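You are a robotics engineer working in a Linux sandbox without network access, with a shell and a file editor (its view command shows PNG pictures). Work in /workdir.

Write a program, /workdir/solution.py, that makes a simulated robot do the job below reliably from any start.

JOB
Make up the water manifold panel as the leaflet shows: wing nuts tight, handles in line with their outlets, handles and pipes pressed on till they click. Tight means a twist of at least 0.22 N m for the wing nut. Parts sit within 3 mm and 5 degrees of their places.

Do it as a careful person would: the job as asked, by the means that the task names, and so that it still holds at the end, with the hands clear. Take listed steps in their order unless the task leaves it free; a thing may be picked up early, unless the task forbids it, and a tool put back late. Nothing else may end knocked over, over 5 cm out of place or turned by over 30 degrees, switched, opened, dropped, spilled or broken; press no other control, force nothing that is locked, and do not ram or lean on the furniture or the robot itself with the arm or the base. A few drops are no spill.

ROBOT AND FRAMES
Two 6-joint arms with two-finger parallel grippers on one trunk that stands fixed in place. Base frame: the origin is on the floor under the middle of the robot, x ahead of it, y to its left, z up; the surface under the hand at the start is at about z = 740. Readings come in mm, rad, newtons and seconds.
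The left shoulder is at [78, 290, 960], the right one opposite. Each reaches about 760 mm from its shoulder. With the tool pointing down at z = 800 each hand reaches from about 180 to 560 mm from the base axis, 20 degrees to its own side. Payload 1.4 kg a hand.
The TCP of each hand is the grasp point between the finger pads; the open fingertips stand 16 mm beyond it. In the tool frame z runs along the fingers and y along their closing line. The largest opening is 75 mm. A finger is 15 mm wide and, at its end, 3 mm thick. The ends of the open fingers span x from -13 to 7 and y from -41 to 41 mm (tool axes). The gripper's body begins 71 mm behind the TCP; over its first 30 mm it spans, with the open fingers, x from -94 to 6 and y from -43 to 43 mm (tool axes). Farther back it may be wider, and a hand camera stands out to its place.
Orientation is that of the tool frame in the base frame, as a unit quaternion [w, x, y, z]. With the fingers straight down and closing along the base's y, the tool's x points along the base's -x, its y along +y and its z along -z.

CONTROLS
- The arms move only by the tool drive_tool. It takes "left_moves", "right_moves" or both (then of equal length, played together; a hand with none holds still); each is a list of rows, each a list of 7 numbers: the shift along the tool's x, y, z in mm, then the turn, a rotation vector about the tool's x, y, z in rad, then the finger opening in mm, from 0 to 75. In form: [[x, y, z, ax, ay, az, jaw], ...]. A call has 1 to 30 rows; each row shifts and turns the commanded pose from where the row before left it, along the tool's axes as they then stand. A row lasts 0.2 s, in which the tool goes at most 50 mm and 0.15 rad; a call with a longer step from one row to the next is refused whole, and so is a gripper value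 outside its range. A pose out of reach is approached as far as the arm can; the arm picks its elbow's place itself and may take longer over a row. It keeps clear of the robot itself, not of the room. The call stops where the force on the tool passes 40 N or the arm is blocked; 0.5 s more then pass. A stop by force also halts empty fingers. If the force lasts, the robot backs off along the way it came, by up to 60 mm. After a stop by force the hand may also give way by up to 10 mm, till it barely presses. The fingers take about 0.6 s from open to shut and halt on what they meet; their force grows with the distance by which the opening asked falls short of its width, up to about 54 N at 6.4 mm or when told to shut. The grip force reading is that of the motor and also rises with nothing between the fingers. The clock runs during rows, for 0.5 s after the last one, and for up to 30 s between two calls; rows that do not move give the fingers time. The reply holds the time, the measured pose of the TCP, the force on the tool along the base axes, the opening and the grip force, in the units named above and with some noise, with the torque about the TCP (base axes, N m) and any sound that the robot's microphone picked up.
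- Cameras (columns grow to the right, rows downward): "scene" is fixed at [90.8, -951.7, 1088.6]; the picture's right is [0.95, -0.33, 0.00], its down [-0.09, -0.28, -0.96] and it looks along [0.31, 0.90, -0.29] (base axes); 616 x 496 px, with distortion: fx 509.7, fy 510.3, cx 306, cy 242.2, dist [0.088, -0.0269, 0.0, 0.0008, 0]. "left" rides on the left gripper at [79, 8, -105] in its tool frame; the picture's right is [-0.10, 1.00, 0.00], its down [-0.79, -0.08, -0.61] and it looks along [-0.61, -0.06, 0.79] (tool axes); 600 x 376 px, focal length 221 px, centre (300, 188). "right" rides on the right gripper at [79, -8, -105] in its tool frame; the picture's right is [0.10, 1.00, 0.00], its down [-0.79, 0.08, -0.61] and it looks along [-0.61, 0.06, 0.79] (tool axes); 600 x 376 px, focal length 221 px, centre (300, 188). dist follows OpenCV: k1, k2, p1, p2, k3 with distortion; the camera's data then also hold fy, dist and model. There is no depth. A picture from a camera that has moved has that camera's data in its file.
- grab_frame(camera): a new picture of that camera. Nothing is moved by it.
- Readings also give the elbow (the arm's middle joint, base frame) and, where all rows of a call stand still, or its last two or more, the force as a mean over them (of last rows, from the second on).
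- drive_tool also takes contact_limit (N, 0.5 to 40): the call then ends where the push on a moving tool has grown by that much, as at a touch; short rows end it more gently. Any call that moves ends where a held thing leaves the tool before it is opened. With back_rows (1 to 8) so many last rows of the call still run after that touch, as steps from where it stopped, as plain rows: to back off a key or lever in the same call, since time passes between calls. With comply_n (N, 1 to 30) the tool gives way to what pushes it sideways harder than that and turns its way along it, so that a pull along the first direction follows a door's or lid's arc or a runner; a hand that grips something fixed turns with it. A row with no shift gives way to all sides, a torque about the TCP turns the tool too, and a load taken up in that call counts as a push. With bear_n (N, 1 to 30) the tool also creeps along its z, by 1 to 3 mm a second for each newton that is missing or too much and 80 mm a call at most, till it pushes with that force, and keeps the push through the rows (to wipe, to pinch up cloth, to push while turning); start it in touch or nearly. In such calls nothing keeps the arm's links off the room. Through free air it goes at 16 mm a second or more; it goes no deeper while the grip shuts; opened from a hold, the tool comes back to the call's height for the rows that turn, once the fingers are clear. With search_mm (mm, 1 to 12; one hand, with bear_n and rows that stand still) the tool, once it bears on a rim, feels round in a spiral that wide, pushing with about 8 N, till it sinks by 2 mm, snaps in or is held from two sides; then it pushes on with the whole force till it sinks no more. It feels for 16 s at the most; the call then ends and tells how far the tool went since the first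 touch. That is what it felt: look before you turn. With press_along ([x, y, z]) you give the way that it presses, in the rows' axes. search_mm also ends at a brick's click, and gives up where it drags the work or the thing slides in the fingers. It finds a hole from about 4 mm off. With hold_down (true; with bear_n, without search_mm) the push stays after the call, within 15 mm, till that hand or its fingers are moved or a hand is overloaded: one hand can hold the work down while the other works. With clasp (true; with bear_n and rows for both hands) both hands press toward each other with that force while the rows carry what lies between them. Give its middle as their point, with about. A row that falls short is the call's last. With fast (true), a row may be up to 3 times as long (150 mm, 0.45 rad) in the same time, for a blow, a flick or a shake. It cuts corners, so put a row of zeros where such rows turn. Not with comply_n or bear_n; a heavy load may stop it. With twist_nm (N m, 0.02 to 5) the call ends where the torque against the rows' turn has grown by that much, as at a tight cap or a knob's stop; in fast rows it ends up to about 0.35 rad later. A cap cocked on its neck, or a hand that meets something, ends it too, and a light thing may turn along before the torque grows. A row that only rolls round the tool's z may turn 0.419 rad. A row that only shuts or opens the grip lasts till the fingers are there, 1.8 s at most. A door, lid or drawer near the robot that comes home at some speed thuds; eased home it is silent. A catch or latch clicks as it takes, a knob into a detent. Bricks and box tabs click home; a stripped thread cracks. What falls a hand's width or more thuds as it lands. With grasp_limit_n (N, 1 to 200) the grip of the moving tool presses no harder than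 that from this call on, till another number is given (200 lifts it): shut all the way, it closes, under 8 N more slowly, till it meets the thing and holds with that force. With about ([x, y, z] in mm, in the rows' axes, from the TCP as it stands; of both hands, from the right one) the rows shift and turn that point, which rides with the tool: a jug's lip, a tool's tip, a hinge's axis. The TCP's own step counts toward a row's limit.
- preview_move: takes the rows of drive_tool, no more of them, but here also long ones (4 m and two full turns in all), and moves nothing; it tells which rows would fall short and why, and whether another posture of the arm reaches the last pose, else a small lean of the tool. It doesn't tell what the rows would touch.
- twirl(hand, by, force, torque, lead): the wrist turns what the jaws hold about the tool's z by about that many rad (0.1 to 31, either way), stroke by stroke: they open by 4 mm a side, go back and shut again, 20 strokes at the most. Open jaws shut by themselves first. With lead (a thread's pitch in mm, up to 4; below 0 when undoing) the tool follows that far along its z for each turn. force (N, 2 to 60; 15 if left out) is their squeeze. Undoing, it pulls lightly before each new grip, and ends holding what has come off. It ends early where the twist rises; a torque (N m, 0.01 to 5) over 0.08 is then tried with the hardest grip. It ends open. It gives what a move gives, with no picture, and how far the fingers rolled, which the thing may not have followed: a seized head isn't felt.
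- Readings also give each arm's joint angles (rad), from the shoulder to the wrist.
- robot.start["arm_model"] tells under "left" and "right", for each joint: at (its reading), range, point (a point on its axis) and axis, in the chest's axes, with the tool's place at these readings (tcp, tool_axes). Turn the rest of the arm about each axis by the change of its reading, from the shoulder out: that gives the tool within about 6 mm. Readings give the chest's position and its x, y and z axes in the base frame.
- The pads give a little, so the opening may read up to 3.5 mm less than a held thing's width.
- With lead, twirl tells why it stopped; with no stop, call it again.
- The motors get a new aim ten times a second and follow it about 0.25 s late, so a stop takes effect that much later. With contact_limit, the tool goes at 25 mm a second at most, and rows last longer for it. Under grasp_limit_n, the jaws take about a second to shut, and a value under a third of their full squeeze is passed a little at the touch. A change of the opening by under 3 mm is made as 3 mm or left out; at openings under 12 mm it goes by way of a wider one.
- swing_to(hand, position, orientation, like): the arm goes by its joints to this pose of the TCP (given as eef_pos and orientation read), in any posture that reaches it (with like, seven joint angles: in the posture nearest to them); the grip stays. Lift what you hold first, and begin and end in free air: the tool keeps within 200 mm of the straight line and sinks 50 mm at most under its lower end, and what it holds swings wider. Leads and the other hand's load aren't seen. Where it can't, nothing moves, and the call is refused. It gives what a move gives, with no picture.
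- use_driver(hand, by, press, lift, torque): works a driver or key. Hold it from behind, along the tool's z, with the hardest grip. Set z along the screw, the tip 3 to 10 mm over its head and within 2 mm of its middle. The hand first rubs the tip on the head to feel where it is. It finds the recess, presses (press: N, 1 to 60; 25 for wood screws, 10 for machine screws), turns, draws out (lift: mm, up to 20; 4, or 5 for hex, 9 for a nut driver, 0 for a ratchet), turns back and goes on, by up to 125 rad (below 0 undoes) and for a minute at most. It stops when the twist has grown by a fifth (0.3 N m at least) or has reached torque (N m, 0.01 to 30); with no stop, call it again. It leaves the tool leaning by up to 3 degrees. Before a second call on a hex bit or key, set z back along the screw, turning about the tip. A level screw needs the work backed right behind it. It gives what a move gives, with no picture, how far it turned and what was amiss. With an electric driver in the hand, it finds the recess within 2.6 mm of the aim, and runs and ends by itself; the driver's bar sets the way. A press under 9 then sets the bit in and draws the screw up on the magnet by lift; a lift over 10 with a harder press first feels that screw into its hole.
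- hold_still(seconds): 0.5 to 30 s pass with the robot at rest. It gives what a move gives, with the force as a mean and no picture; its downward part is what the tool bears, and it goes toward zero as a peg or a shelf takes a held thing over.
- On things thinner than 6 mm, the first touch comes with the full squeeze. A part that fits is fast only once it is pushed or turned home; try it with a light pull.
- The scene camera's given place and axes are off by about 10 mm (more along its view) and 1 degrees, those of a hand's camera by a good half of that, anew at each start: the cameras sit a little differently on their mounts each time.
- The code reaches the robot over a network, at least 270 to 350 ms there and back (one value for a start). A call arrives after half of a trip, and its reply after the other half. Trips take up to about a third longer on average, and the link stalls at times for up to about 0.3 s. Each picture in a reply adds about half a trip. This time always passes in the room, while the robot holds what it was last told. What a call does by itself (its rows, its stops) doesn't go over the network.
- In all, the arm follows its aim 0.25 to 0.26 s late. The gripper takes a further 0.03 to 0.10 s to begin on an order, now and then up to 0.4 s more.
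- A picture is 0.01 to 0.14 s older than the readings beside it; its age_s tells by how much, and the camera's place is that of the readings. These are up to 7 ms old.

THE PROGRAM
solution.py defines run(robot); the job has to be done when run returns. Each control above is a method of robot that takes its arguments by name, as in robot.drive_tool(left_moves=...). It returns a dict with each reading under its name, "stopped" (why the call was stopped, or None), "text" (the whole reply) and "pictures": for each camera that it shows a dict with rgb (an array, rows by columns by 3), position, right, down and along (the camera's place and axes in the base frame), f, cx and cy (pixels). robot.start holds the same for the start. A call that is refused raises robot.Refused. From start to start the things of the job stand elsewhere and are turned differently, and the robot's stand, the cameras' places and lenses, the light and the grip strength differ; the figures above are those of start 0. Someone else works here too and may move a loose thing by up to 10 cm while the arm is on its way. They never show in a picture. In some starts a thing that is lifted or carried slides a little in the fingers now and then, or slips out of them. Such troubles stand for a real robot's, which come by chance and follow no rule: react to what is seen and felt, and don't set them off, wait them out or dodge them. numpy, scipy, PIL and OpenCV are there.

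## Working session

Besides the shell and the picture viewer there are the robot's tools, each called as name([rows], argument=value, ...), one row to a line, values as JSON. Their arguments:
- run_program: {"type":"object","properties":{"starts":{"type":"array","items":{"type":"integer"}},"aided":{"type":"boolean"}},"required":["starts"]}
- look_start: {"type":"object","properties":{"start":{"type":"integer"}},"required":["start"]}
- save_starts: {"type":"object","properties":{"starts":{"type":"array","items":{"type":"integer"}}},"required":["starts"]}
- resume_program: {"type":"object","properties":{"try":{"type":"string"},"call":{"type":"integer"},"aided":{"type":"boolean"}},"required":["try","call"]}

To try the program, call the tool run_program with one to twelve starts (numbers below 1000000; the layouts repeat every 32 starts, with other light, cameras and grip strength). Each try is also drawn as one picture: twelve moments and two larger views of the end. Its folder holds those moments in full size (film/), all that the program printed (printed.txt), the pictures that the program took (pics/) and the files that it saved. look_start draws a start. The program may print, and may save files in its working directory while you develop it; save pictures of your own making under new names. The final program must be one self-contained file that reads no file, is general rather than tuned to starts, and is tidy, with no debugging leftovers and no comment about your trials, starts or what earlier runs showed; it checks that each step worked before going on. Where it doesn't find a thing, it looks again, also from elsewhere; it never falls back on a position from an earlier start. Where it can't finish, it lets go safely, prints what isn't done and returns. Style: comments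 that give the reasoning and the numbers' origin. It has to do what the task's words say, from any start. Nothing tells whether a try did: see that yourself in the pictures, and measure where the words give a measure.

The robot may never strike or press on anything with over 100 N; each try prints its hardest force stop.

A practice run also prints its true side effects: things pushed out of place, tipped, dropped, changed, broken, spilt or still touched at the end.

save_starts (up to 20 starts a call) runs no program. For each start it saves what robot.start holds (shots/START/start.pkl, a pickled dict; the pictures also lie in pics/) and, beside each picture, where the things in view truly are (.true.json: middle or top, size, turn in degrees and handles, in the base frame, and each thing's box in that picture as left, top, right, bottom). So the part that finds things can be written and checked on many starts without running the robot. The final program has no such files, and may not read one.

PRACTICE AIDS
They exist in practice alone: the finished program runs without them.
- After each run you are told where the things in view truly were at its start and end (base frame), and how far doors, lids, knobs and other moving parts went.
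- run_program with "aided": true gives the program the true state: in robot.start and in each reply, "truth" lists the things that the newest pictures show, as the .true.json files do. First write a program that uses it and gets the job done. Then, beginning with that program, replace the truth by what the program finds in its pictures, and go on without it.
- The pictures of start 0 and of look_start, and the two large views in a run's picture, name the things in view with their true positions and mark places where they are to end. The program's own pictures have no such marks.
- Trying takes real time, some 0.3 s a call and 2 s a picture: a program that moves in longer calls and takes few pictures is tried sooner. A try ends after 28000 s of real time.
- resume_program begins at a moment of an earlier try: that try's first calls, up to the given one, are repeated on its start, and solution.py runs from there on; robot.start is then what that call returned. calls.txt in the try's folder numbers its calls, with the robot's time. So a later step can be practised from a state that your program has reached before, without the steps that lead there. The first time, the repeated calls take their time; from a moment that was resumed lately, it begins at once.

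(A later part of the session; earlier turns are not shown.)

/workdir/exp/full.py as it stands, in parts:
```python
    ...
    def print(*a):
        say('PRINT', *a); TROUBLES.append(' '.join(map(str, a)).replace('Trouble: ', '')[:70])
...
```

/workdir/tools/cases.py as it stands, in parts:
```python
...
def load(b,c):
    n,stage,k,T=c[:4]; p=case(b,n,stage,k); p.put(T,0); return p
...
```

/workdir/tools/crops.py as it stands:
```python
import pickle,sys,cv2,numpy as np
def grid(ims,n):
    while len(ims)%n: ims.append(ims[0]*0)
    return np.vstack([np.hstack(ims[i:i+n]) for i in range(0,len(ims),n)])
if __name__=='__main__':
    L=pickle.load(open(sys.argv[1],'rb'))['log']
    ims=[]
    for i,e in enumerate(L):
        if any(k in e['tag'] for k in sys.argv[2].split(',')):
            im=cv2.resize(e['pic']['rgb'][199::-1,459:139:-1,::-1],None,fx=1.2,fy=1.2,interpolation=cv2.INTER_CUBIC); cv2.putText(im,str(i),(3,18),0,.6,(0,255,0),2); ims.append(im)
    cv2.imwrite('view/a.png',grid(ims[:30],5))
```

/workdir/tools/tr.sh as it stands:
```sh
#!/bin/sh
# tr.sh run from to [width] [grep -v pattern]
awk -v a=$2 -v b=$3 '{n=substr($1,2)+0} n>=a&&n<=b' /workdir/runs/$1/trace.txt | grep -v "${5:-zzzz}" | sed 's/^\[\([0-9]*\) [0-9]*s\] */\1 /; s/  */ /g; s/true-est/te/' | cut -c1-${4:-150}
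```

View /workdir/view/a.png

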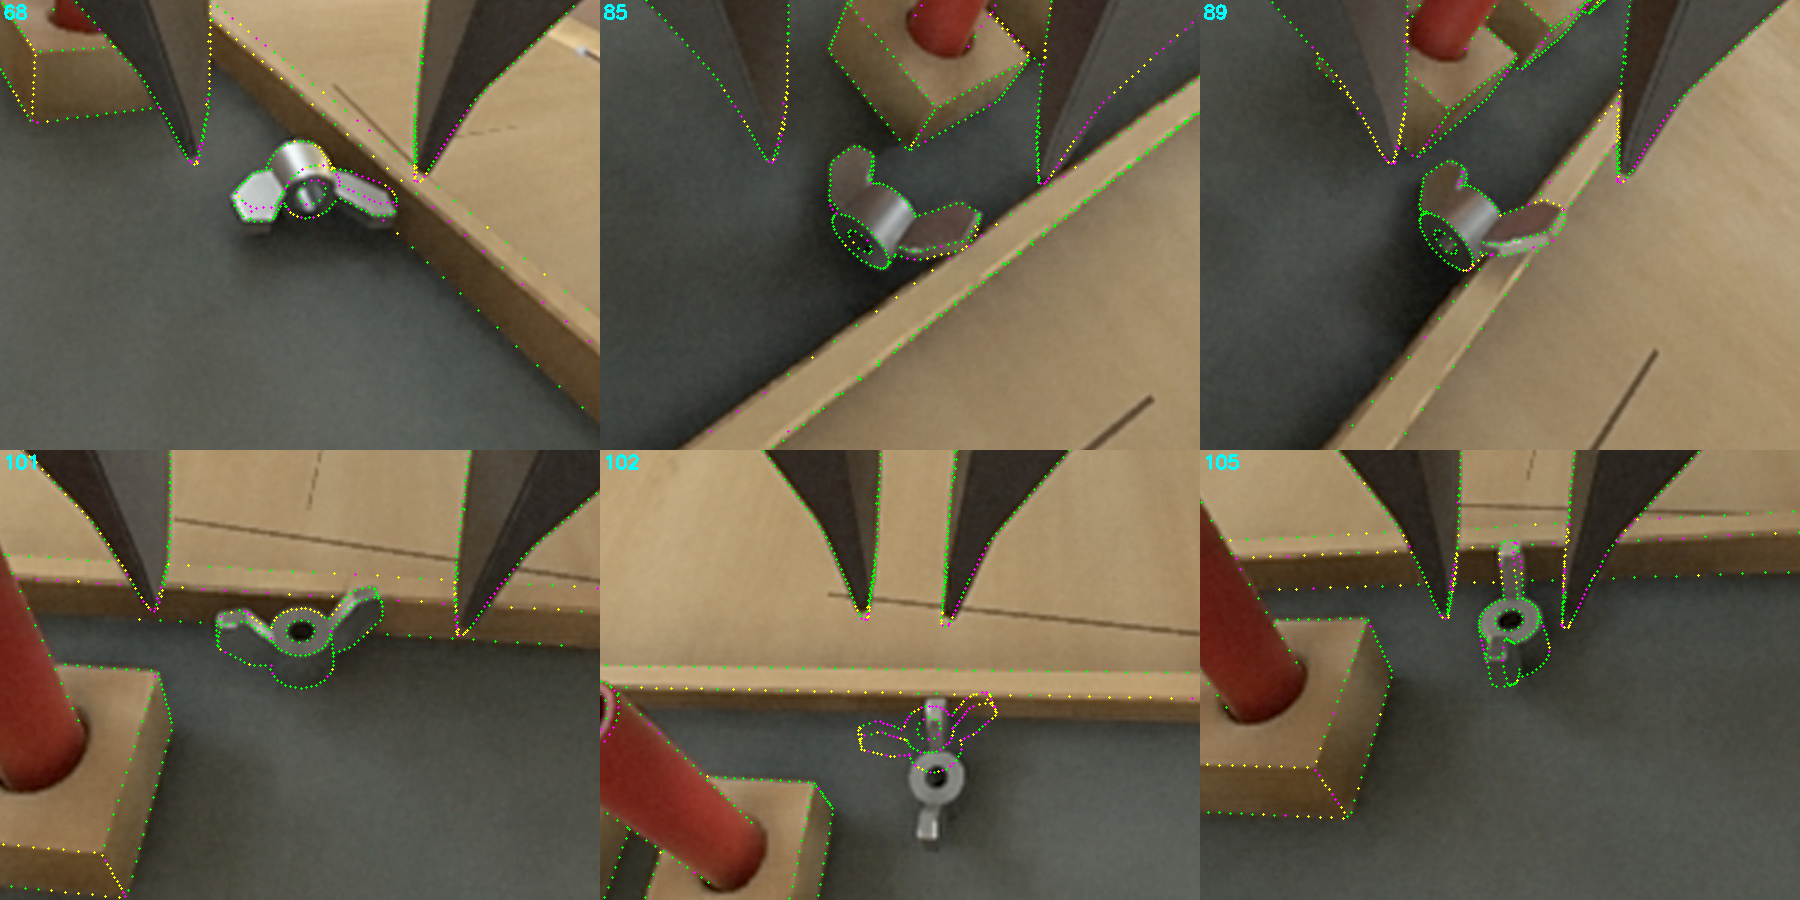

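```bash
cd /workdir; sh tools/tr.sh 028_start6 296 410 150 "settle" | awk 'NR<75'; echo ......; sh tools/tr.sh 028_start6 524 630 150 "settle" | grep -E "ROUTE|PRINT|grip|look" | cut -c1-130
```

```text
296 down [ 0.3 0.2 12.8] t0.2 y0.1 push 0 F [-2.7, -1.0, 0.5] 
297 look 85 r pan 0.92 winnut 0.80 [ 1.2 -0.7 12.7] t0.1 y-0.0 te [-1. -0.2 -1.5] yaw -76 tilt 2
300 down [-0.7 1. 9.1] t1.0 y-0.1 push 0 F [-6.5, -2.9, 4.1] 
301 down [ 0.1 -0.5 7. ] t0.2 y-0.1 push 3 F [4.9, -1.0, 4.7] 
302 down [-0.1 -0.1 6.2] t0.6 y-0.1 push 3 F [-0.4, -1.0, 3.3] 
303 down [ 0.1 -0.6 5.9] t0.4 y-0.1 push 6 F [3.5, -1.0, 10.6] 
305 down [-0.5 -0.7 12.1] t0.5 y0.1 push 0 F [-2.9, -0.5, -1.1] 
306 look 86 r pan 0.90 winnut 0.83 [-0.5 -1.2 12.3] t0.5 y0.2 te [-1.3 0.2 -3.1] yaw -75 tilt 1
309 down [-0.2 -0.1 9.5] t0.9 y-0.1 push 0 F [-1.7, -2.9, 3.8] 
310 down [-0.1 -1.1 6.6] t0.6 y-0.1 push 3 F [-5.4, -0.1, 3.1] 
311 down [-0. -0.4 7.1] t0.3 y-0.1 push 3 F [2.8, -3.1, 7.1] 
312 down [ 0.7 -1.2 6.7] t0.3 y-0.1 push 6 F [4.3, 0.0, 10.2] 
314 down [ 0.7 -0.1 12.7] t0.4 y-0.0 push 0 F [-3.4, -0.6, 0.3] 
315 look 87 r pan 0.91 winnut 0.83 [-0.2 0.7 13.2] t0.4 y0.2 te [-1.5 1.3 -3. ] yaw -75 tilt 1
317 down [-0.4 0.6 9.4] t0.8 y-0.2 push 0 F [-2.8, -2.9, 2.6] 
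318 down [-0.4 0.3 7.7] t0.3 y-0.1 push 3 F [-4.0, -1.3, 2.5] 
319 down [ 0.1 -0.5 7.6] t0.1 y-0.1 push 3 F [-6.4, -1.5, 3.6] 
320 down [-0.6 -0. 6.5] t0.5 y-0.2 push 6 F [-3.3, -1.6, 12.0] 
321 down [ 0.2 -0.5 6.5] t0.3 y-0.1 push 6 F [-5.8, -1.9, 12.7] 
323 down [ 0.2 -2.4 13.6] t0.3 y-0.1 push 0 F [-4.1, 0.6, 1.1] 
324 look 88 r pan 0.89 winnut 0.82 [-0.4 -1.6 14. ] t0.4 y0.1 te [-1.4 0.7 -3.8] yaw -75 tilt 1
326 down [-0.7 0.7 9.9] t1.1 y0.0 push 0 F [-2.5, -4.7, 5.6] 
327 down [ 0. -0.3 8.9] t0.1 y0.0 push 3 F [0.1, 0.3, 2.0] 
328 down [-0.7 0.1 8.5] t0.5 y0.0 push 3 F [-2.4, -1.3, 3.4] 
329 down [-0.3 -0.3 7.3] t0.5 y-0.0 push 6 F [-1.3, -0.5, 8.0] 
330 down [-0. -0.4 7.4] t0.3 y-0.0 push 6 F [-6.4, -1.1, 10.2] 
332 down [-1. -1. 11.4] t0.2 y0.0 push 0 F [-1.8, 0.1, -2.1] 
333 look 89 r pan 0.90 winnut 0.80 [-0.7 -1.9 11.2] t0.1 y-0.1 te [-1.1 1. -4. ] yaw -75 tilt 1
335 down [ 0.4 -1.2 8.8] t0.5 y-0.1 push 0 F [-6.9, -2.9, 3.1] 
336 down [ 0.5 -0.9 7.7] t0.2 y-0.1 push 3 F [-5.4, -1.8, 5.3] 
337 down [ 0.4 -0.8 7.3] t0.1 y-0.1 push 3 F [-3.4, -0.5, 8.2] 
338 down [ 1.1 -1.3 7.1] t0.2 y-0.1 push 6 F [-6.8, -1.0, 10.5] 
340 down [-0.7 -0. 12.1] t0.2 y-0.0 push 0 F [-2.7, -0.8, 1.0] 
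341 look 90 r pan 0.90 winnut 0.82 [-1.5 0.2 12.6] t0.1 y0.1 te [-1.3 0.9 -3.4] yaw -75 tilt 1
343 down [-1.1 2.4 11.1] t1.3 y0.1 push 0 F [-4.2, -1.1, 6.0] 
344 down [-1. 2.6 12.2] t1.0 y-0.0 push 3 F [0.6, 0.5, 2.4] 
345 down [-0.5 1.7 12. ] t0.8 y-0.2 push 6 F [-2.5, -0.8, 4.6] 
347 down [-0.3 -0.5 13.9] t0.3 y-0.1 push 0 F [-2.7, -0.7, -0.4] 
348 look 91 r pan 0.90 winnut 0.80 [-1.1 0.3 13.8] t0.3 y-0.0 te [-1.7 0.9 -3.6] yaw -75 tilt 1
350 down [-0.7 -0.4 7.1] t0.7 y-0.0 push 0 F [-2.0, -0.6, 1.5] 
351 down [-0.9 -0. 7.4] t1.2 y-0.0 push 0 F [-5.6, -1.8, 4.7] 
352 down [ 0.5 -1.5 5.6] t0.3 y-0.1 push 3 F [-5.2, 0.2, 5.0] 
353 down [-0.5 -0.2 6.2] t0.5 y0.1 push 3 F [-1.3, 0.1, 4.6] 
354 down [ 0.1 -1.2 6. ] t0.5 y-0.2 push 6 F [-5.5, -0.7, 8.1] 
356 down [ 0.2 -0.3 14.2] t0.2 y-0.1 push 0 F [-5.5, -0.1, 2.2] 
357 look 92 r pan 0.90 winnut 0.80 [ 0.1 -0.2 14.7] t0.1 y-0.1 te [-0.8 0.2 -1.5] yaw -76 tilt 2
362 down [0.4 0.2 8. ] t0.6 y-0.0 push 0 F [-4.7, -2.9, 4.8] 
363 down [ 1.3 -0.7 6.9] t0.4 y-0.1 push 3 F [-3.0, -1.1, 5.1] 
364 down [ 1.1 -0.4 6.8] t0.2 y-0.0 push 3 F [-5.8, -1.0, 8.8] 
365 down [ 0.4 -0.3 7.3] t0.1 y0.1 push 6 F [-6.1, -0.7, 9.1] 
367 down [-1.7 -0.9 12.3] t0.3 y-0.0 push 0 F [-1.2, -0.4, -1.6] 
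368 look 93 r pan 0.90 winnut 0.87 [-2.4 -1.3 11.7] t0.3 y-0.1 te [-1.5 0.5 -2.5] yaw -76 tilt 2
371 down [-1.3 2.1 9.5] t1.0 y-0.2 push 0 F [-3.6, -2.9, 5.2] 
372 down [-0.3 0.1 6.5] t0.5 y-0.1 push 3 F [-5.6, -1.0, 3.0] 
373 down [-1. 0.2 7.2] t0.8 y0.0 push 3 F [-1.0, -3.0, 5.9] 
374 down [-0.8 0.5 5.5] t0.3 y0.1 push 6 F [-5.4, -2.7, 12.4] 
375 down [-0.7 0.5 5.6] t0.7 y-0.0 push 6 F [-5.0, -2.7, 10.8] 
377 down [-1.5 -0.7 10.1] t0.3 y-0.1 push 0 F [3.2, 0.3, -2.5] 
378 look 94 r pan 0.89 winnut 0.82 [-1.2 -1.1 9.9] t0.3 y-0.1 te [-0.5 1.2 -1.8] yaw -76 tilt 1
380 down [ 0.2 -0.9 8.5] t0.9 y-0.2 push 0 F [5.8, -1.3, 4.7] 
381 down [ 0.2 -1.2 8.3] t0.9 y-0.1 push 3 F [-4.2, -0.5, 5.4] 
382 down [ 1.1 -1.8 7.7] t0.1 y-0.1 push 6 F [1.4, -0.3, 9.9] 
384 down [-0.2 -0.7 11.7] t0.2 y0.1 push 0 F [-1.9, -1.0, 0.2] 
385 look 95 r pan 0.91 winnut 0.84 [ 0. -1.2 11.8] t0.2 y-0.0 te [-0.8 1.2 -2.7] yaw -76 tilt 2
388 down [ 0.2 2.2 10. ] t0.8 y-0.1 push 0 F [-4.4, -0.3, 3.0] 
389 down [-0.3 2.5 10.5] t0.9 y0.0 push 3 F [-4.7, -0.5, 2.9] 
390 down [-0.8 2.8 10.6] t0.7 y0.2 push 6 F [-3.7, -0.4, 5.9] 
392 down [-1.4 -1. 13.3] t0.4 y-0.1 push 0 F [-0.4, 0.0, -1.5] 
393 look 96 r pan 0.89 winnut 0.87 [-3.2 0.1 13.6] t0.6 y0.1 te [-0.7 0.1 -3.4] yaw -75 tilt 1
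393 PRINT Trouble: the wing nut does not go onto its seat
393 STEP fit_nut wing nut
399 9 {'contact_limit': 7} [426.9, -345.1, 778.8] F [-1.2, 0.3, 1.7] M [0.03, -0.04, -0.01] o 36.5 stopped in row 9 (right hand): the force on the too
403 look 97 r pan 0.74 bluhan 0.21 winnut 0.77 te [-0.8 -2.6 -0.6] yaw 59 tilt 90
406 look 98 r pan 0.84 
......
524 look 131 r pan 0.81 redhan 0.67 te [0.2 0.5 1.2] yaw 1 tilt 0
524 PRINT Trouble: the red handle has turned out of line
524 ROUTE red handle [ 211. -412. 748.] tilt 83 cost 24.1 right w 39.6 d 10 lean [7. 3.] goal None [ 427. -332. 763.] 2s
527 look 132 r pan 0.81 te [ 1.4 0.3 -0.6] yaw -85 tilt 87
529 look 133 r pan 0.78 te [ 1.4 0.3 -0.6] yaw -85 tilt 87
531 grip [ 0.2 -0.3 0.7 -0.1 -0.1 -0. ] 39.4
533 look 134 r pan 0.81 te [ 2.1 -2. -1.3] yaw -84 tilt 87
536 look 135 r pan 0.80 redhan 0.37 redhan 0.79 te [ 1.5 0.2 -0.7] yaw 50 tilt 92
540 look 136 r pan 0.81 redhan 0.39 redhan 0.90 te [ 1.5 0.5 -0.7] yaw -62 tilt 87
540 ROUTE red handle [ 421. -337. 763.] tilt 87 cost 15.4 right w 39.6 d 10 lean [3. 3.] goal None [ 427. -332. 763.] 2s
543 look 137 r pan 0.82 redhan 0.87 te [ 1.5 1. -0.9] yaw -62 tilt 87
545 look 138 r pan 0.81 redhan 0.38 redhan 0.94 te [ 1.6 0.9 -1. ] yaw -62 tilt 87
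548 grip [ 1.1 0.1 0.1 0. -0.2 0.2] 39.1
550 look 139 r pan 0.82 redhan 0.33 redhan 0.86 te [ 2.1 1.2 -1.5] yaw -68 tilt 87
553 look 140 r pan 0.82 redhan 0.41 redhan 0.87 te [ 2.2 0.7 -0.8] yaw -63 tilt 87
557 look 141 r pan 0.84 redhan 0.89 te [ 1.7 0.4 -0.8] yaw -61 tilt 87
557 ROUTE red handle [ 422. -336. 763.] tilt 87 cost 15.4 right w 39.6 d 10 lean [3. 3.] goal None [ 427. -332. 763.] 2s
560 look 142 r pan 0.83 redhan 0.87 te [ 1.7 0.5 -0.9] yaw -61 tilt 87
562 look 143 r pan 0.83 redhan 0.35 redhan 0.90 te [ 1.7 0.4 -0.9] yaw -61 tilt 87
564 grip [-0.6 -0.5 -0.4 0.2 0.1 -0.1] 39.1
566 look 144 r pan 0.83 redhan 0.80 te [ 1.3 0.6 -0.9] yaw -64 tilt 87
569 look 145 r pan 0.79 redhan 0.38 redhan 0.81 te [ 1.4 0.3 -0.2] yaw -59 tilt 88
573 look 146 r pan 0.82 redhan 0.91 te [ 1. 1. -0.7] yaw -62 tilt 87
573 ROUTE red handle [ 421. -337. 763.] tilt 87 cost 15.4 right w 39.6 d 10 lean [3. 3.] goal None [ 427. -332. 763.] 3s
576 look 147 r pan 0.82 redhan 0.85 te [ 1. 1.1 -0.9] yaw -62 tilt 87
578 look 148 r pan 0.82 redhan 0.43 redhan 0.90 te [ 1.1 1.1 -0.9] yaw -62 tilt 87
580 grip [-0.5 0.1 0.5 0.1 -0.1 -0. ] 39.1
582 look 149 r pan 0.83 redhan 0.33 redhan 0.85 te [ 1.3 0.6 -1.5] yaw -61 tilt 87
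585 look 150 r pan 0.81 redhan 0.44 redhan 0.82 te [ 1.3 0.8 -0.8] yaw -51 tilt 88
589 look 151 r pan 0.82 redhan 0.89 te [ 1.2 0.5 -0.8] yaw -61 tilt 87
589 ROUTE red handle [ 420. -337. 763.] tilt 87 cost 15.4 right w 39.6 d 10 lean [3. 3.] goal None [ 427. -332. 763.] 2s
592 look 152 r pan 0.82 redhan 0.87 te [ 1.1 0.5 -0.9] yaw -61 tilt 87
594 look 153 r pan 0.81 redhan 0.44 redhan 0.89 te [ 1.2 0.5 -0.9] yaw -61 tilt 87
599 grip [-0.7 -0.5 -0.9 0.1 0.1 -0.2] 39.1
601 look 154 r pan 0.81 redhan 0.31 redhan 0.81 te [ 1.7 0.5 -1. ] yaw -66 tilt 87
604 look 155 r pan 0.79 redhan 0.41 redhan 0.84 te [ 1. 0.5 -0.5] yaw -64 tilt 87
608 look 156 r pan 0.80 redhan 0.89 te [ 1.1 0.8 -0.8] yaw -61 tilt 87
608 ROUTE red handle [ 418. -338. 763.] tilt 87 cost 15.4 right w 39.6 d 10 lean [3. 3.] goal None [ 427. -332. 763.] 3s
611 look 157 r pan 0.81 redhan 0.86 te [ 1.1 0.9 -1. ] yaw -61 tilt 87
613 look 158 r pan 0.82 redhan 0.42 redhan 0.87 te [ 1.1 0.9 -1. ] yaw -61 tilt 87
615 grip [-0.6 -0.4 -0. 0.3 0. -0. ] 39.1
617 look 159 r pan 0.81 redhan 0.40 redhan 0.80 te [ 1.6 0.8 -0.5] yaw -60 tilt 87
620 look 160 r pan 0.81 redhan 0.84 te [ 1.4 0.6 -0.1] yaw -52 tilt 88
624 look 161 r pan 0.84 redhan 0.91 te [ 1.5 0.9 -0.9] yaw -61 tilt 87
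624 PRINT Trouble: the red handle does not stay as I set it down
625 ROUTE blue handle [217. 124. 763.] tilt 1 cost 5.7 left w 39.6 d 7 lean [11. 10.] goal None [276. 89. 755.] 2s
630 look 162 l pan 0.82 hotman 0.36 redhan 0.40 bluhan 0.69 te [-0.3 -0.8 0.1] yaw -82 tilt 0
```

```bash
cd /workdir; sh tools/tr.sh 028_start5 200 310 140 "settle" ; echo; sh tools/tr.sh 028_start8 128 175 140 settle
```

```text
200 look 54 r pan 0.72 clabar 0.84 [ 2.8 0.3 28.9] t0.6 y-0.0 te [ 1.8 -1.3 0.2] yaw 0 tilt 1
201 down [-0.1 0.2 20.7] t0.2 y0.1 push 0 F [-2.2, -0.3, -3.4] 
202 down [ 0.3 0.3 15.9] t0.1 y-0.1 push 0 F [-2.7, -0.3, -2.5] 
203 look 55 r pan 0.81 clabar 0.80 [-0.5 0.5 15.9] t0.1 y-0.2 te [ 2.2 -0.2 0.2] yaw 0 tilt 0
204 down [-0.3 -1.3 4.8] t0.1 y0.0 push 0 F [-7.0, -0.8, -0.9] 
205 down [-0.9 1.3 -0.8] t0.4 y0.1 push 0 F [1.9, 0.3, 3.0] 
208 look 56 r pan 0.81 clabar 0.88 te [-0.1 -0.2 -0.1] yaw 0 tilt 0
208 CHECK clamp bar [-0.2 0.7 0.2] t0.3 y0.1 te [-0.1 -0.2 -0.1] yaw 0 tilt 0
208 MARK 04
208 STEP fit_bar clamp bar
208 PRINT Trouble: I find no way to grip the clamp bar and put it in place
208 STEP fit_bar clamp bar
212 look 57 r clabar 0.36 
215 look 58 r pan 0.85 tra 0.27 redpip 0.23 redpip 0.12 redhan 0.31 clabar 0.44 
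215 search clamp bar [ 488. -563. 760.] -> [ 486. -562. 764.] tilt 169 0.61
215 ROUTE clamp bar [ 486. -562. 764.] tilt 169 cost 14.6 right w 16 d 12.5 lean [28. 30.] goal 0 [503. -94. 812.] 12s
218 look 59 r pan 0.85 tra 0.17 clabar 0.76 te [-3.5 -1.4 -3.6] yaw -4 tilt 0
218 PRINT Trouble: the clamp bar lies otherwise than I planned for
218 STEP fit_bar clamp bar
219 ROUTE clamp bar [ 485. -562. 764.] tilt 174 cost 6.8 right w 16 d 11.0 lean [22. 10.] goal 0 [503. -94. 812.] 2s
222 look 60 r pan 0.82 clabar 0.82 te [-4.3 -1. -4.5] yaw -4 tilt 0
224 look 61 r pan 0.89 clabar 0.80 te [-5.2 -0.9 -5.1] yaw -4 tilt 0
229 grip [ 1. -0.6 0.4 -0.2 0. -0. ] 8.3
229 PRINT Trouble: the grip on the clamp bar reads 8.3 mm
229 STEP fit_bar clamp bar
234 look 62 r pan 0.83 redhan 0.19 redhan 0.16 clabar 0.25 winnut 0.41 
237 look 63 r redhan 0.04 clabar 0.40 
237 search clamp bar [ 483. -562. 765.] -> [ 489. -565. 761.] tilt 75 0.61
237 SHOVE clamp bar [ 489. -565. 761.]
240 look 64 r redhan 0.34 clabar 0.36 winnut 0.40 
242 look 65 r winnut 0.41 
245 SHOVED [ 500. -559. 763.]
245 PRINT Trouble: I find no way to grip the clamp bar and put it in place
245 STEP fit_bar clamp bar
248 look 66 r redhan 0.26 redhan 0.16 winnut 0.35 
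251 look 67 r pan 0.78 redpip 0.35 blupip 0.30 redhan 0.36 clabar 0.37 
251 search red handle [ 422. -505. 764.] -> [ 422. -507. 762.] tilt 0 0.57
251 ROUTE clamp bar [ 494. -562. 763.] tilt 86 cost 14.9 right w 12 d 12.5 lean [20. 50.] goal None [ 466. -416. 763.] 15s
254 look 68 r pan 0.71 tra 0.23 clabar 0.57 winnut 0.36 te [-3.9 0.2 -2.6] yaw -5 tilt 0
256 look 69 r pan 0.86 tra 0.16 clabar 0.60 te [-3.9 0.5 -2.6] yaw -5 tilt 0
261 grip [-8.7 2.6 2.7 0.5 1.8 -0.5] 0.0
261 PRINT Trouble: the grip on the clamp bar reads 0.0 mm
261 STEP fit_bar clamp bar
267 look 70 r pan 0.81 redhan 0.15 clabar 0.23 
270 look 71 r redhan 0.21 clabar 0.22 
270 search clamp bar [ 494. -560. 763.] -> [ 498. -565. 760.] tilt 180 0.75
270 SHOVE clamp bar [ 498. -565. 760.]
273 look 72 r pan 0.72 
275 look 73 r pan 0.83 
279 SHOVED [ 438. -559. 760.]
279 PRINT Trouble: I find no way to grip the clamp bar and put it in place
279 STEP fit_bar clamp bar
282 look 74 r pan 0.76 tra 0.36 winnut 0.40 
285 look 75 r tra 0.37 redhan 0.35 
285 search red handle [ 421. -506. 763.] -> [ 421. -506. 763.] tilt 0 0.57
285 ROUTE clamp bar [ 432. -559. 760.] tilt 179 cost 8.3 right w 16 d 11.0 lean [40. 40.] goal 0 [503. -94. 812.] 12s
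288 look 76 r pan 0.69 tra 0.45 colman 0.42 clabar 0.89 te [ 0.2 -1.7 -0.3] yaw -1 tilt 0
290 look 77 r pan 0.81 tra 0.41 redhan 0.36 clabar 0.88 winnut 0.42 te [ 0.2 -1.6 -0.3] yaw -1 tilt 0
294 grip [ 0.1 0.6 0.6 0.3 -0. 0.3] 15.1
296 look 78 r pan 0.77 tra 0.35 redhan 0.38 clabar 0.87 te [ 0.1 -1.4 -0.8] yaw -1 tilt 1
300 look 79 r pan 0.70 clabar 0.86 [-0.5 -2.9 47. ] t3.2 y0.7 te [1.3 0.2 0.1] yaw 1 tilt 3
302 look 80 r pan 0.81 clabar 0.83 [ 0.7 1.2 34.2] t0.4 y0.1 te [ 0.8 0.1 -0.1] yaw 0 tilt 0
306 look 81 r pan 0.74 clabar 0.84 [-0.6 0.2 30.4] t0.2 y-0.1 te [1. 0.2 0.7] yaw 0 tilt 0
307 down [ 0. 0.8 21. ] t0.1 y-0.2 push 0 F [5.9, 3.6, -1.6] 
308 down [ 0.1 0.3 16.5] t0.3 y-0.2 push 0 F [-6.5, -3.7, -0.6] 
309 look 82 r pan 0.80 clabar 0.86 [-0.5 0.1 16.9] t0.1 y-0.1 te [0.9 0.3 0.2] yaw 0 tilt 0
310 down [-0.2 1.8 2.3] t0.4 y-0.2 push 0 F [5.9, 2.8, -2.8] 

129 look 34 l pan 0.86 colman 0.75 te [-0.3 -0.7 -0.9] yaw -90 tilt 2
130 AIM moved [-3.7 0.5 -4.1 0.1 0.8 -0. ] 3.3000000000000114
133 look 35 l pan 0.82 colman 0.74 [-3.1 0.3 35.2] t1.1 y-0.7 te [-0.4 0.2 -0.4] yaw -1 tilt 0
135 look 36 l pan 0.65 colman 0.72 [-1.3 -1.6 19.7] t0.2 y-0.4 te [-0.1 -0.7 -0.4] yaw 0 tilt 1
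140 look 37 l pan 0.69 colman 0.68 [ 0.7 -1.2 13.3] t0.1 y-0.1 te [-0. -0.9 -0.9] yaw 0 tilt 1
141 down [-0.5 0.4 4.2] t0.2 y-0.0 push 0 F [-3.0, 4.3, -3.3] 
142 down [0.8 0.8 1.1] t0.4 y0.2 push 0 F [-2.5, 5.2, 2.3] 
144 look 38 l pan 0.65 colman 0.71 [0.2 0.2 1.3] t0.3 y0.0 te [ 0.5 -0.3 -0.7] yaw 0 tilt 1
147 look 39 l pan 0.88 colman 0.72 te [ 1.4 -0.2 -1.3] yaw 0 tilt 0
147 CHECK cold manifold [-0.8 -0.1 0.5] t0.4 y-0.3 te [ 1.4 -0.2 -1.3] yaw 0 tilt 0
147 MARK 03
147 STEP fit_bar clamp bar
147 ROUTE clamp bar [471. 245. 760.] tilt 180 cost 4.3 left w 16 d 11.0 lean [20. 20.] goal 0 [544. 9. 812.] 1s
150 look 40 l clabar 0.20 true?
150 PRINT Trouble: the clamp bar is not where I thought
150 STEP fit_bar clamp bar
153 look 41 l clabar 0.18 
156 look 42 l pan 0.90 clabar 0.10 
156 search clamp bar [470. 245. 760.] -> [481. 224. 759.] tilt 0 0.31
156 search clamp bar [645. 39. 780.] -> [672. 27. 783.] tilt 53 0.62
156 search clamp bar [481. 191. 762.] -> [484. 183. 761.] tilt 180 0.71
159 look 43 l pan 0.86 
162 look 44 l pan 0.99 
162 search clamp bar [484. 183. 761.] -> [483. 184. 760.] tilt 180 0.80
162 ROUTE clamp bar [ 502. -415. 760.] tilt 179 cost 2.6 right w 16 d 11.0 lean [11. 10.] goal 1 [ 553. -173. 812.] 1s
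167 look 45 r clabar 0.84 te [1. 1.1 0.2] yaw -90 tilt 0
169 look 46 r clabar 0.81 te [1.1 1.1 0.2] yaw -90 tilt 0
171 grip [-0.5 -0.1 0.1 0.1 0.1 -0.1] 15.3
173 look 47 r clabar 0.79 te [-0. 0.2 -1. ] yaw -90 tilt 0
```

```bash
cd /workdir; export OMP_NUM_THREADS=1; sh tools/tr.sh 028_start6 255 296 150 | grep -v settle; python3 - <<'E'
import pickle
L=pickle.load(open('runs/028_start6/log.pkl','rb'))
for c in L['calls']:
    if 298<=c[0]<=314 or 341<=c[0]<=347:
        o=c[3]
        if 'right_force' in o: print(c[0],o['right_eef_pos'],o.get('right_mean force',o['right_force']),o['right_ft_torque'],o['right_opening'])
E
python3 tools/lg.py 028_start6 "[85,88,91,96]" "z=5,crop=(230,90,370,210),n=2"
```

```text
257 look 74 r pan 0.79 winnut 0.87 [ 1.4 -0.2 33.2] t0.7 y0.2 te [ 1.4 0.9 -0. ] yaw 75 tilt 1
259 look 75 r pan 0.78 winnut 0.90 [-0.7 -0.1 17.5] t0.3 y0.1 te [ 1.5 1. -0.3] yaw 75 tilt 1
264 look 76 r pan 0.77 winnut 0.85 [-0.2 0.3 12.3] t0.5 y0.3 te [ 1. 0.5 -1.1] yaw 75 tilt 1
265 down [0.1 0.3 7.1] t0.8 y0.1 push 0 F [-0.4, -1.7, 1.7] 
266 down [-1. -0.1 3.5] t0.8 y-0.2 push 0 F [-1.4, -0.7, 3.3] 
268 look 77 r pan 0.77 winnut 0.90 [-0.6 -0.6 4.2] t0.9 y-0.4 te [-0.5 0.7 -1. ] yaw 74 tilt 2
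270 10 {} [374.8, -229.7, 858.6] F [2.88, 8.23, 3.92] M [0.03, -0.27, -0.05] o 53.4 ['the right forearm leant on something, up to 9 N']
271 look 78 r pan 0.81 winnut 0.81 te [0. 0.3 0.7] yaw 75 tilt 0
271 CHECK wing nut [-0.2 -0.6 -0.5] t1.5 y-1.4 te [0. 0.3 0.7] yaw 75 tilt 0
271 MARK 06
271 STEP fit_nut wing nut
271 ROUTE wing nut [ 288. -490. 762.] tilt 90 cost 17.3 right w 37.6 d 12.5 lean [35. 50.] goal 1 [379. -15. 830.] 4s
272 0 {'hand': 'right', 'position': [374.9599073520842, -229.52455370051405, 858.7841674969841], 'like': [-0.333, 0.7, 0.0, 2.138, 0.604, 0.374, 1.148
274 look 79 r redpip 0.14 redhan 0.38 bluhan 0.15 winnut 0.87 te [ 2.2 -2. -1.4] yaw -51 tilt 90
276 look 80 r redpip 0.22 bluhan 0.21 winnut 0.83 te [ 2.3 -2.4 -1.6] yaw -51 tilt 90
279 grip [-0.3 0.5 -0.7 0. 0.2 0.1] 36.5
281 look 81 r bluhan 0.09 winnut 0.95 te [ 3.4 -1.6 -0.9] yaw -51 tilt 90
284 look 82 r pan 0.90 winnut 0.80 [ 0.5 -1.7 31.6] t0.9 y0.3 te [-0.2 -0.3 -1.4] yaw -75 tilt 1
286 look 83 r pan 0.90 winnut 0.84 [-0.7 0.9 17.1] t0.2 y0.3 te [-0. 0.1 -1.9] yaw -75 tilt 1
288 look 84 r pan 0.91 winnut 0.81 [-0.5 -0.5 12.3] t0.3 y0.2 te [-0.3 0.6 -1.1] yaw -75 tilt 1
289 down [-0.8 0.5 6.5] t0.4 y-0.1 push 0 F [2.6, -0.6, 4.9] 
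290 down [-0.9 0.7 7.2] t0.7 y-0.1 push 0 F [-4.0, -3.2, 4.0] 
291 down [-0.3 -0.5 5.8] t0.1 y-0.2 push 3 F [0.9, -0.3, 6.5] 
292 down [-0.5 -0.3 6.1] t0.1 y-0.2 push 3 F [0.5, -0.9, 4.8] 
293 down [-0.5 0.4 5. ] t0.2 y-0.1 push 6 F [-5.0, -1.0, 10.9] 
294 down [ 0.1 -0.6 5.1] t0.0 y-0.2 push 6 F [-4.2, -0.1, 12.8] 
296 down [ 0.3 0.2 12.8] t0.2 y0.1 push 0 F [-2.7, -1.0, 0.5] 
298 [380.7, -13.6, 859.9] [-2.6, -2.0, -0.4] [0.1, -0.03, 0.01] 36.5
299 [381.4, -14.4, 860.8] [0.5, 0.1, -2.8] [0.01, -0.03, 0.05] 36.5
300 [380.5, -13.2, 858.6] [-6.5, -2.9, 4.1] [-0.15, -0.09, -0.19] 36.5
301 [381.2, -14.6, 855.8] [4.9, -1.0, 4.7] [-0.82, -0.25, -0.13] 36.5
302 [381.1, -14.1, 855.1] [-0.4, -1.0, 3.3] [-0.35, -0.14, -0.2] 36.5
303 [381.1, -14.9, 853.8] [3.5, -1.0, 10.6] [-1.27, -0.44, -0.18] 36.5
304 [381.3, -14.5, 856.0] [2.1, 0.0, 0.5] [-0.34, -0.14, -0.07] 36.5
305 [380.8, -14.5, 861.9] [-2.9, -0.5, -1.1] [0.0, -0.08, -0.01] 36.5
307 [380.1, -13.9, 860.4] [4.5, 0.3, -2.4] [0.01, -0.03, -0.01] 36.5
308 [381.6, -13.9, 861.2] [-2.5, -0.7, -0.3] [0.01, -0.03, -0.01] 36.5
309 [380.5, -13.8, 858.7] [-1.7, -2.9, 3.8] [-0.43, -0.28, -0.17] 36.5
310 [380.7, -14.6, 855.2] [-5.4, -0.1, 3.1] [-0.07, -0.05, -0.16] 36.5
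311 [380.6, -14.1, 855.6] [2.8, -3.1, 7.1] [-0.92, -0.31, -0.08] 36.5
312 [381.3, -15.1, 854.3] [4.3, 0.0, 10.2] [-1.17, -0.43, -0.15] 36.5
313 [382.2, -15.0, 856.6] [-4.2, -0.8, 0.1] [0.06, -0.01, -0.02] 36.5
314 [381.6, -13.4, 862.2] [-3.4, -0.6, 0.3] [-0.02, -0.02, -0.03] 36.5
342 [381.2, -11.5, 860.7] [-0.1, -0.4, 0.3] [0.07, 0.06, -0.02] 36.5
343 [380.5, -11.7, 859.6] [-4.2, -1.1, 6.0] [-0.57, -0.24, -0.17] 36.5
344 [380.5, -11.6, 859.8] [0.6, 0.5, 2.4] [0.04, 0.03, 0.01] 36.5
345 [380.9, -12.8, 858.8] [-2.5, -0.8, 4.6] [0.1, 0.0, 0.0] 36.5
346 [382.0, -12.0, 860.4] [-5.0, -1.4, 2.3] [-0.09, -0.05, -0.04] 36.5
347 [381.5, -14.3, 862.5] [-2.7, -0.7, -0.4] [0.05, 0.04, -0.02] 36.5
```

View /workdir/view/a.png

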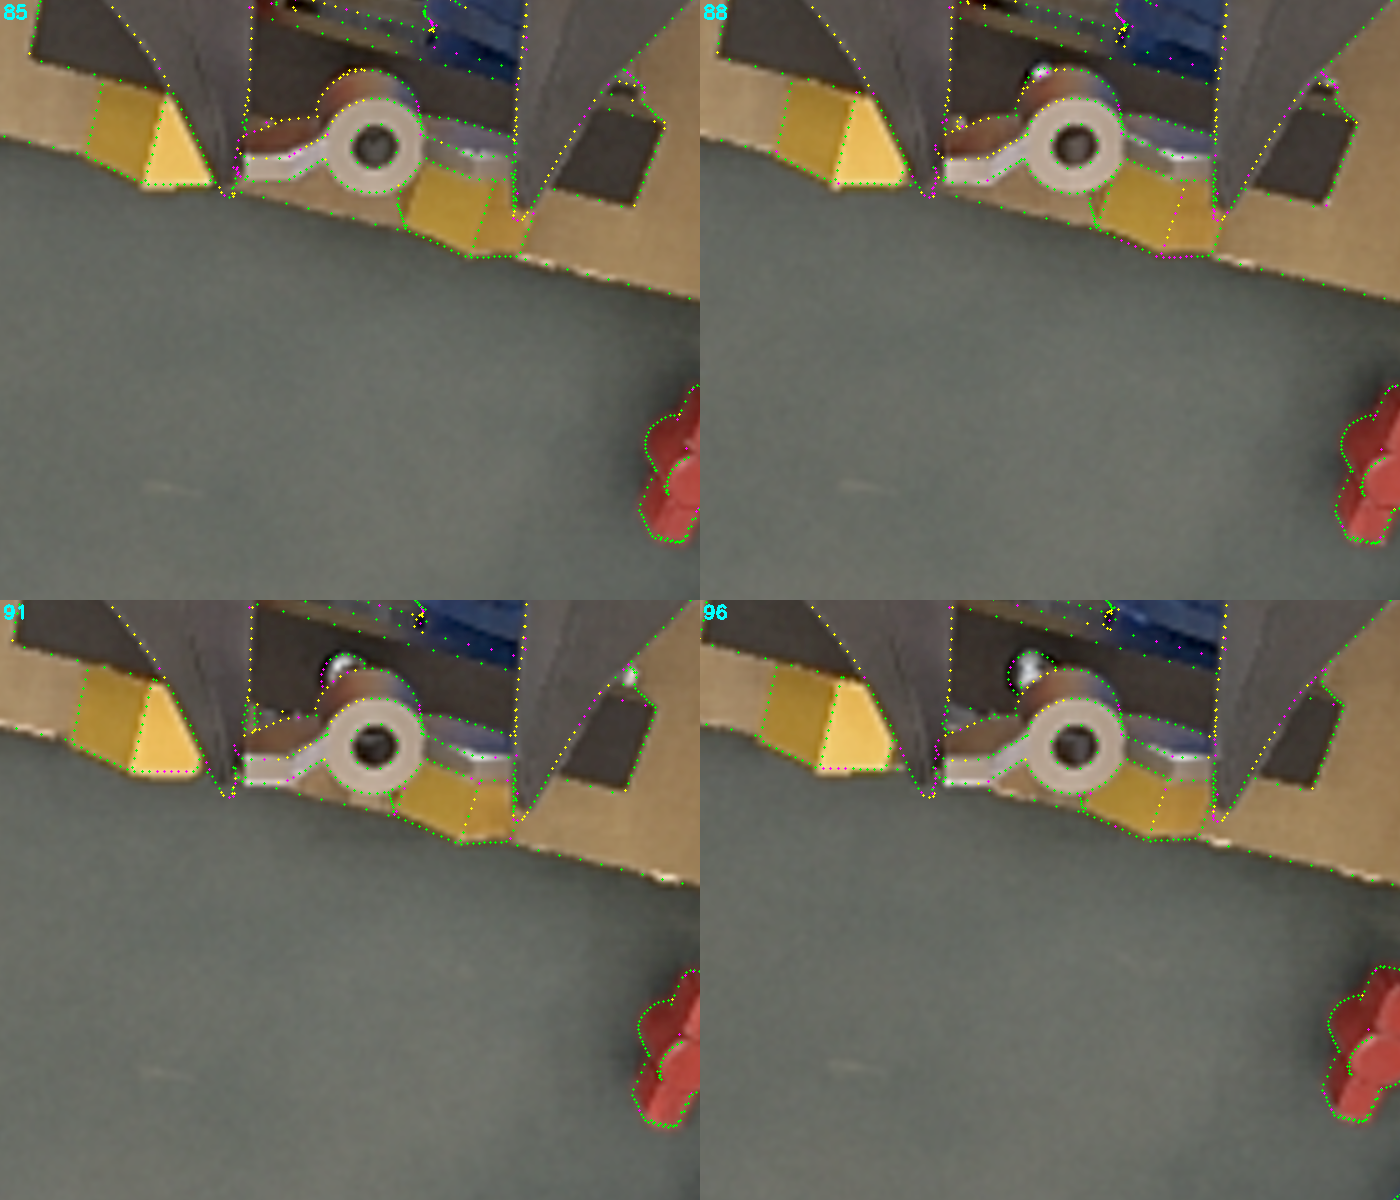

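```bash
cd /workdir; grep -h -o -E "\['.*\]$" runs/02[3-8]_*/trace.txt | sed 's/[0-9]\+/N/g' | sort | uniq -c | sort -rn | head -20; grep -E "leant|struck|rammed|brush" runs/02[3-8]_*/trace.txt | sed 's/runs.//; s/.trace.txt//' | cut -c1-230; sh tools/tr.sh 028_start6 272 272 700; grep -h "stopped in" runs/02[5-8]_*/trace.txt | sed 's/.*stopped in row [0-9]* //' | sort | uniq -c
```

```text
    307 ['stops so far: N, the hardest at N N']
    144 ['heard: snap']
     11 ['heard: snap', 'stops so far: N, the hardest at N N']
      2 ['the right forearm leant on something, up to N N']
      1 ['heard: thud, thud']
028_start6:[270 665s]     10 {} [374.8, -229.7, 858.6] F [2.88, 8.23, 3.92] M [0.03, -0.27, -0.05] o 53.4  ['the right forearm leant on something, up to 9 N']
028_start6:[272 684s]     0 {'hand': 'right', 'position': [374.9599073520842, -229.52455370051405, 858.7841674969841], 'like': [-0.333, 0.7, 0.0, 2.138, 0.604, 0.374, 1.148], 'orientation': [-0.3349951172314785, 0.6127801642432694
272 0 {'hand': 'right', 'position': [374.9599073520842, -229.52455370051405, 858.7841674969841], 'like': [-0.333, 0.7, 0.0, 2.138, 0.604, 0.374, 1.148], 'orientation': [-0.3349951172314785, 0.6127801642432694, 0.5456381102434834, 0.4632038367619377]} [375.5, -229.6, 858.6] F [0.4, -0.6, -0.4] M [0.02, 0.0, 0.03] o 53.4 ['the right forearm leant on something, up to 9 N']
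      1 (left hand): the held thing left the tool; the commanded pose i 
      3 (right hand): the force on the tool changed by as much as was a 
      1 (right hand): the held thing left the tool; the commanded pose  
      2 (right hand): the torque grew by the amount asked; the command 
```

```bash
cd /workdir; cat src/kin.py; sh tools/tr.sh 028_start6 240 256 150 | grep ROUTE
```

```text
def unit(v):
    v = np.asarray(v, float)
    return v / np.linalg.norm(v, axis=-1, keepdims=True)


def rot(v):
    return Rot.from_rotvec(np.asarray(v, float)).as_matrix()


def rotvec(R):
    return Rot.from_matrix(R).as_rotvec()


def pose(R=None, p=(0, 0, 0)):
    T = np.eye(4)
    if R is not None:
        T[:3, :3] = R
    T[:3, 3] = p
    return T


def read_pose(r, hand):
    w, x, y, z = r[hand + '_orientation']
    return pose(Rot.from_quat([x, y, z, w]).as_matrix(), r[hand + '_eef_pos'])


DOWN = np.diag([-1., 1, -1])
UP = np.array([0., 0, 1])


def spin(axis, angle):
    """Rotation matrices about one unit axis (Rodrigues), for any shape of angles."""
    K = np.cross(np.eye(3), axis)
    a = np.asarray(angle, float)[..., None, None]
    return np.eye(3) + np.sin(a) * K + (1 - np.cos(a)) * (K @ K)


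class Chain:
    """One arm's nominal kinematics, from robot.start['arm_model']."""
    REAL = [0, 1, 3, 4, 5, 6]   # the model's third joint has no range

    def __init__(self, start, hand):
        m = start['arm_model'][hand]
        chest = np.array(start['chest position'], float)
        self.at = np.array(m['at'])[self.REAL]
        self.lo, self.hi = np.array(m['range'])[self.REAL].T
        self.point = np.array(m['point'])[self.REAL] + chest
        self.axis = unit(np.array(m['axis'])[self.REAL])
        self.home = pose(Rot.from_matrix(np.array(m['tool_axes']).T).as_matrix(), m['tcp'] + chest)
        P, A = self.point, self.axis
        wrist = P[5] + A[5] * ((P[4] - P[5]) @ A[5])
        self.wrist = (inv(self.home) @ np.append(wrist, 1))[:3]
        self.links = np.linalg.norm([P[2] - P[1], P[3] - P[2], wrist - P[3]], axis=1)
        self.shoulder = np.linalg.norm((P[1] - P[0])[:2]), P[1, 2]
        radial = np.cross(A[1], UP)
        self.sense = np.sign([A[0, 2], 1, 1, 1, A[4] @ radial, A[5] @ self.home[:3, 2]])
        self.zero = self.at - self.sense * self._angles(self.home)[0]

    def frames(self, q):
        """The motion of each link from the model's posture, for joint angles (..., 6)."""
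        q = np.asarray(q, float)
        T, out = np.eye(4), []
        for j in range(6):
            S = np.zeros(q.shape[:-1] + (4, 4))
            S[..., :3, :3] = R = spin(self.axis[j], q[..., j] - self.at[j])
            S[..., :3, 3] = self.point[j] - R @ self.point[j]
            S[..., 3, 3] = 1
            T = T @ S
            out.append(T)
        return out

    def fk(self, q):
        return self.frames(q)[-1] @ self.home

    def _angles(self, T):
        R, p = T[..., :3, :3], T[..., :3, 3]
        w = p + R @ self.wrist - self.point[0] * [1, 1, 0]
        az = np.arctan2(w[..., 1], w[..., 0])
        out = np.stack([np.cos(az), np.sin(az), 0 * az], -1)
        side = np.cross(UP, out)
        sx, sy, sz = np.moveaxis(np.einsum('...i,...ij->...j', side, R), -1, 0)
        pitch = np.pi - np.arctan2((R[..., 2] * out).sum(-1), -R[..., 2, 2])
        a, b, c = self.links
        r = np.hypot(w[..., 0], w[..., 1]) - self.shoulder[0] - c * np.sin(pitch)
        h = w[..., 2] - self.shoulder[1] - c * np.cos(pitch)
        span = np.hypot(r, h)
        bend = np.arccos(np.clip((span ** 2 - a * a - b * b) / (2 * a * b), -1, 1))
        lift = np.arctan2(r, h) - np.arctan2(b * np.sin(bend), a + b * np.cos(bend))
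        q = [az, lift, bend, pitch - lift - bend, np.arcsin(np.clip(sz, -1, 1)), np.arctan2(sx, sy)]
        return np.stack(q, -1), a + b - span

    def ik(self, T):
        """Joint angles for tool poses (..., 4, 4), and the room left to the nearest limit in rad.

        The stretched elbow counts as a limit, at 100 mm of spare reach to the radian."""
        q, spare = self._angles(T)
        q = self.zero + self.sense * q
        return q, np.minimum(np.minimum(q - self.lo, self.hi - q).min(-1), spare / 100)
240 ROUTE wing nut [327. 91. 762.] tilt 90 cost 7.0 right w 37.6 d 10.5 lean [20. 70.] goal 23 [ 385. -199. 830.] 3s
```

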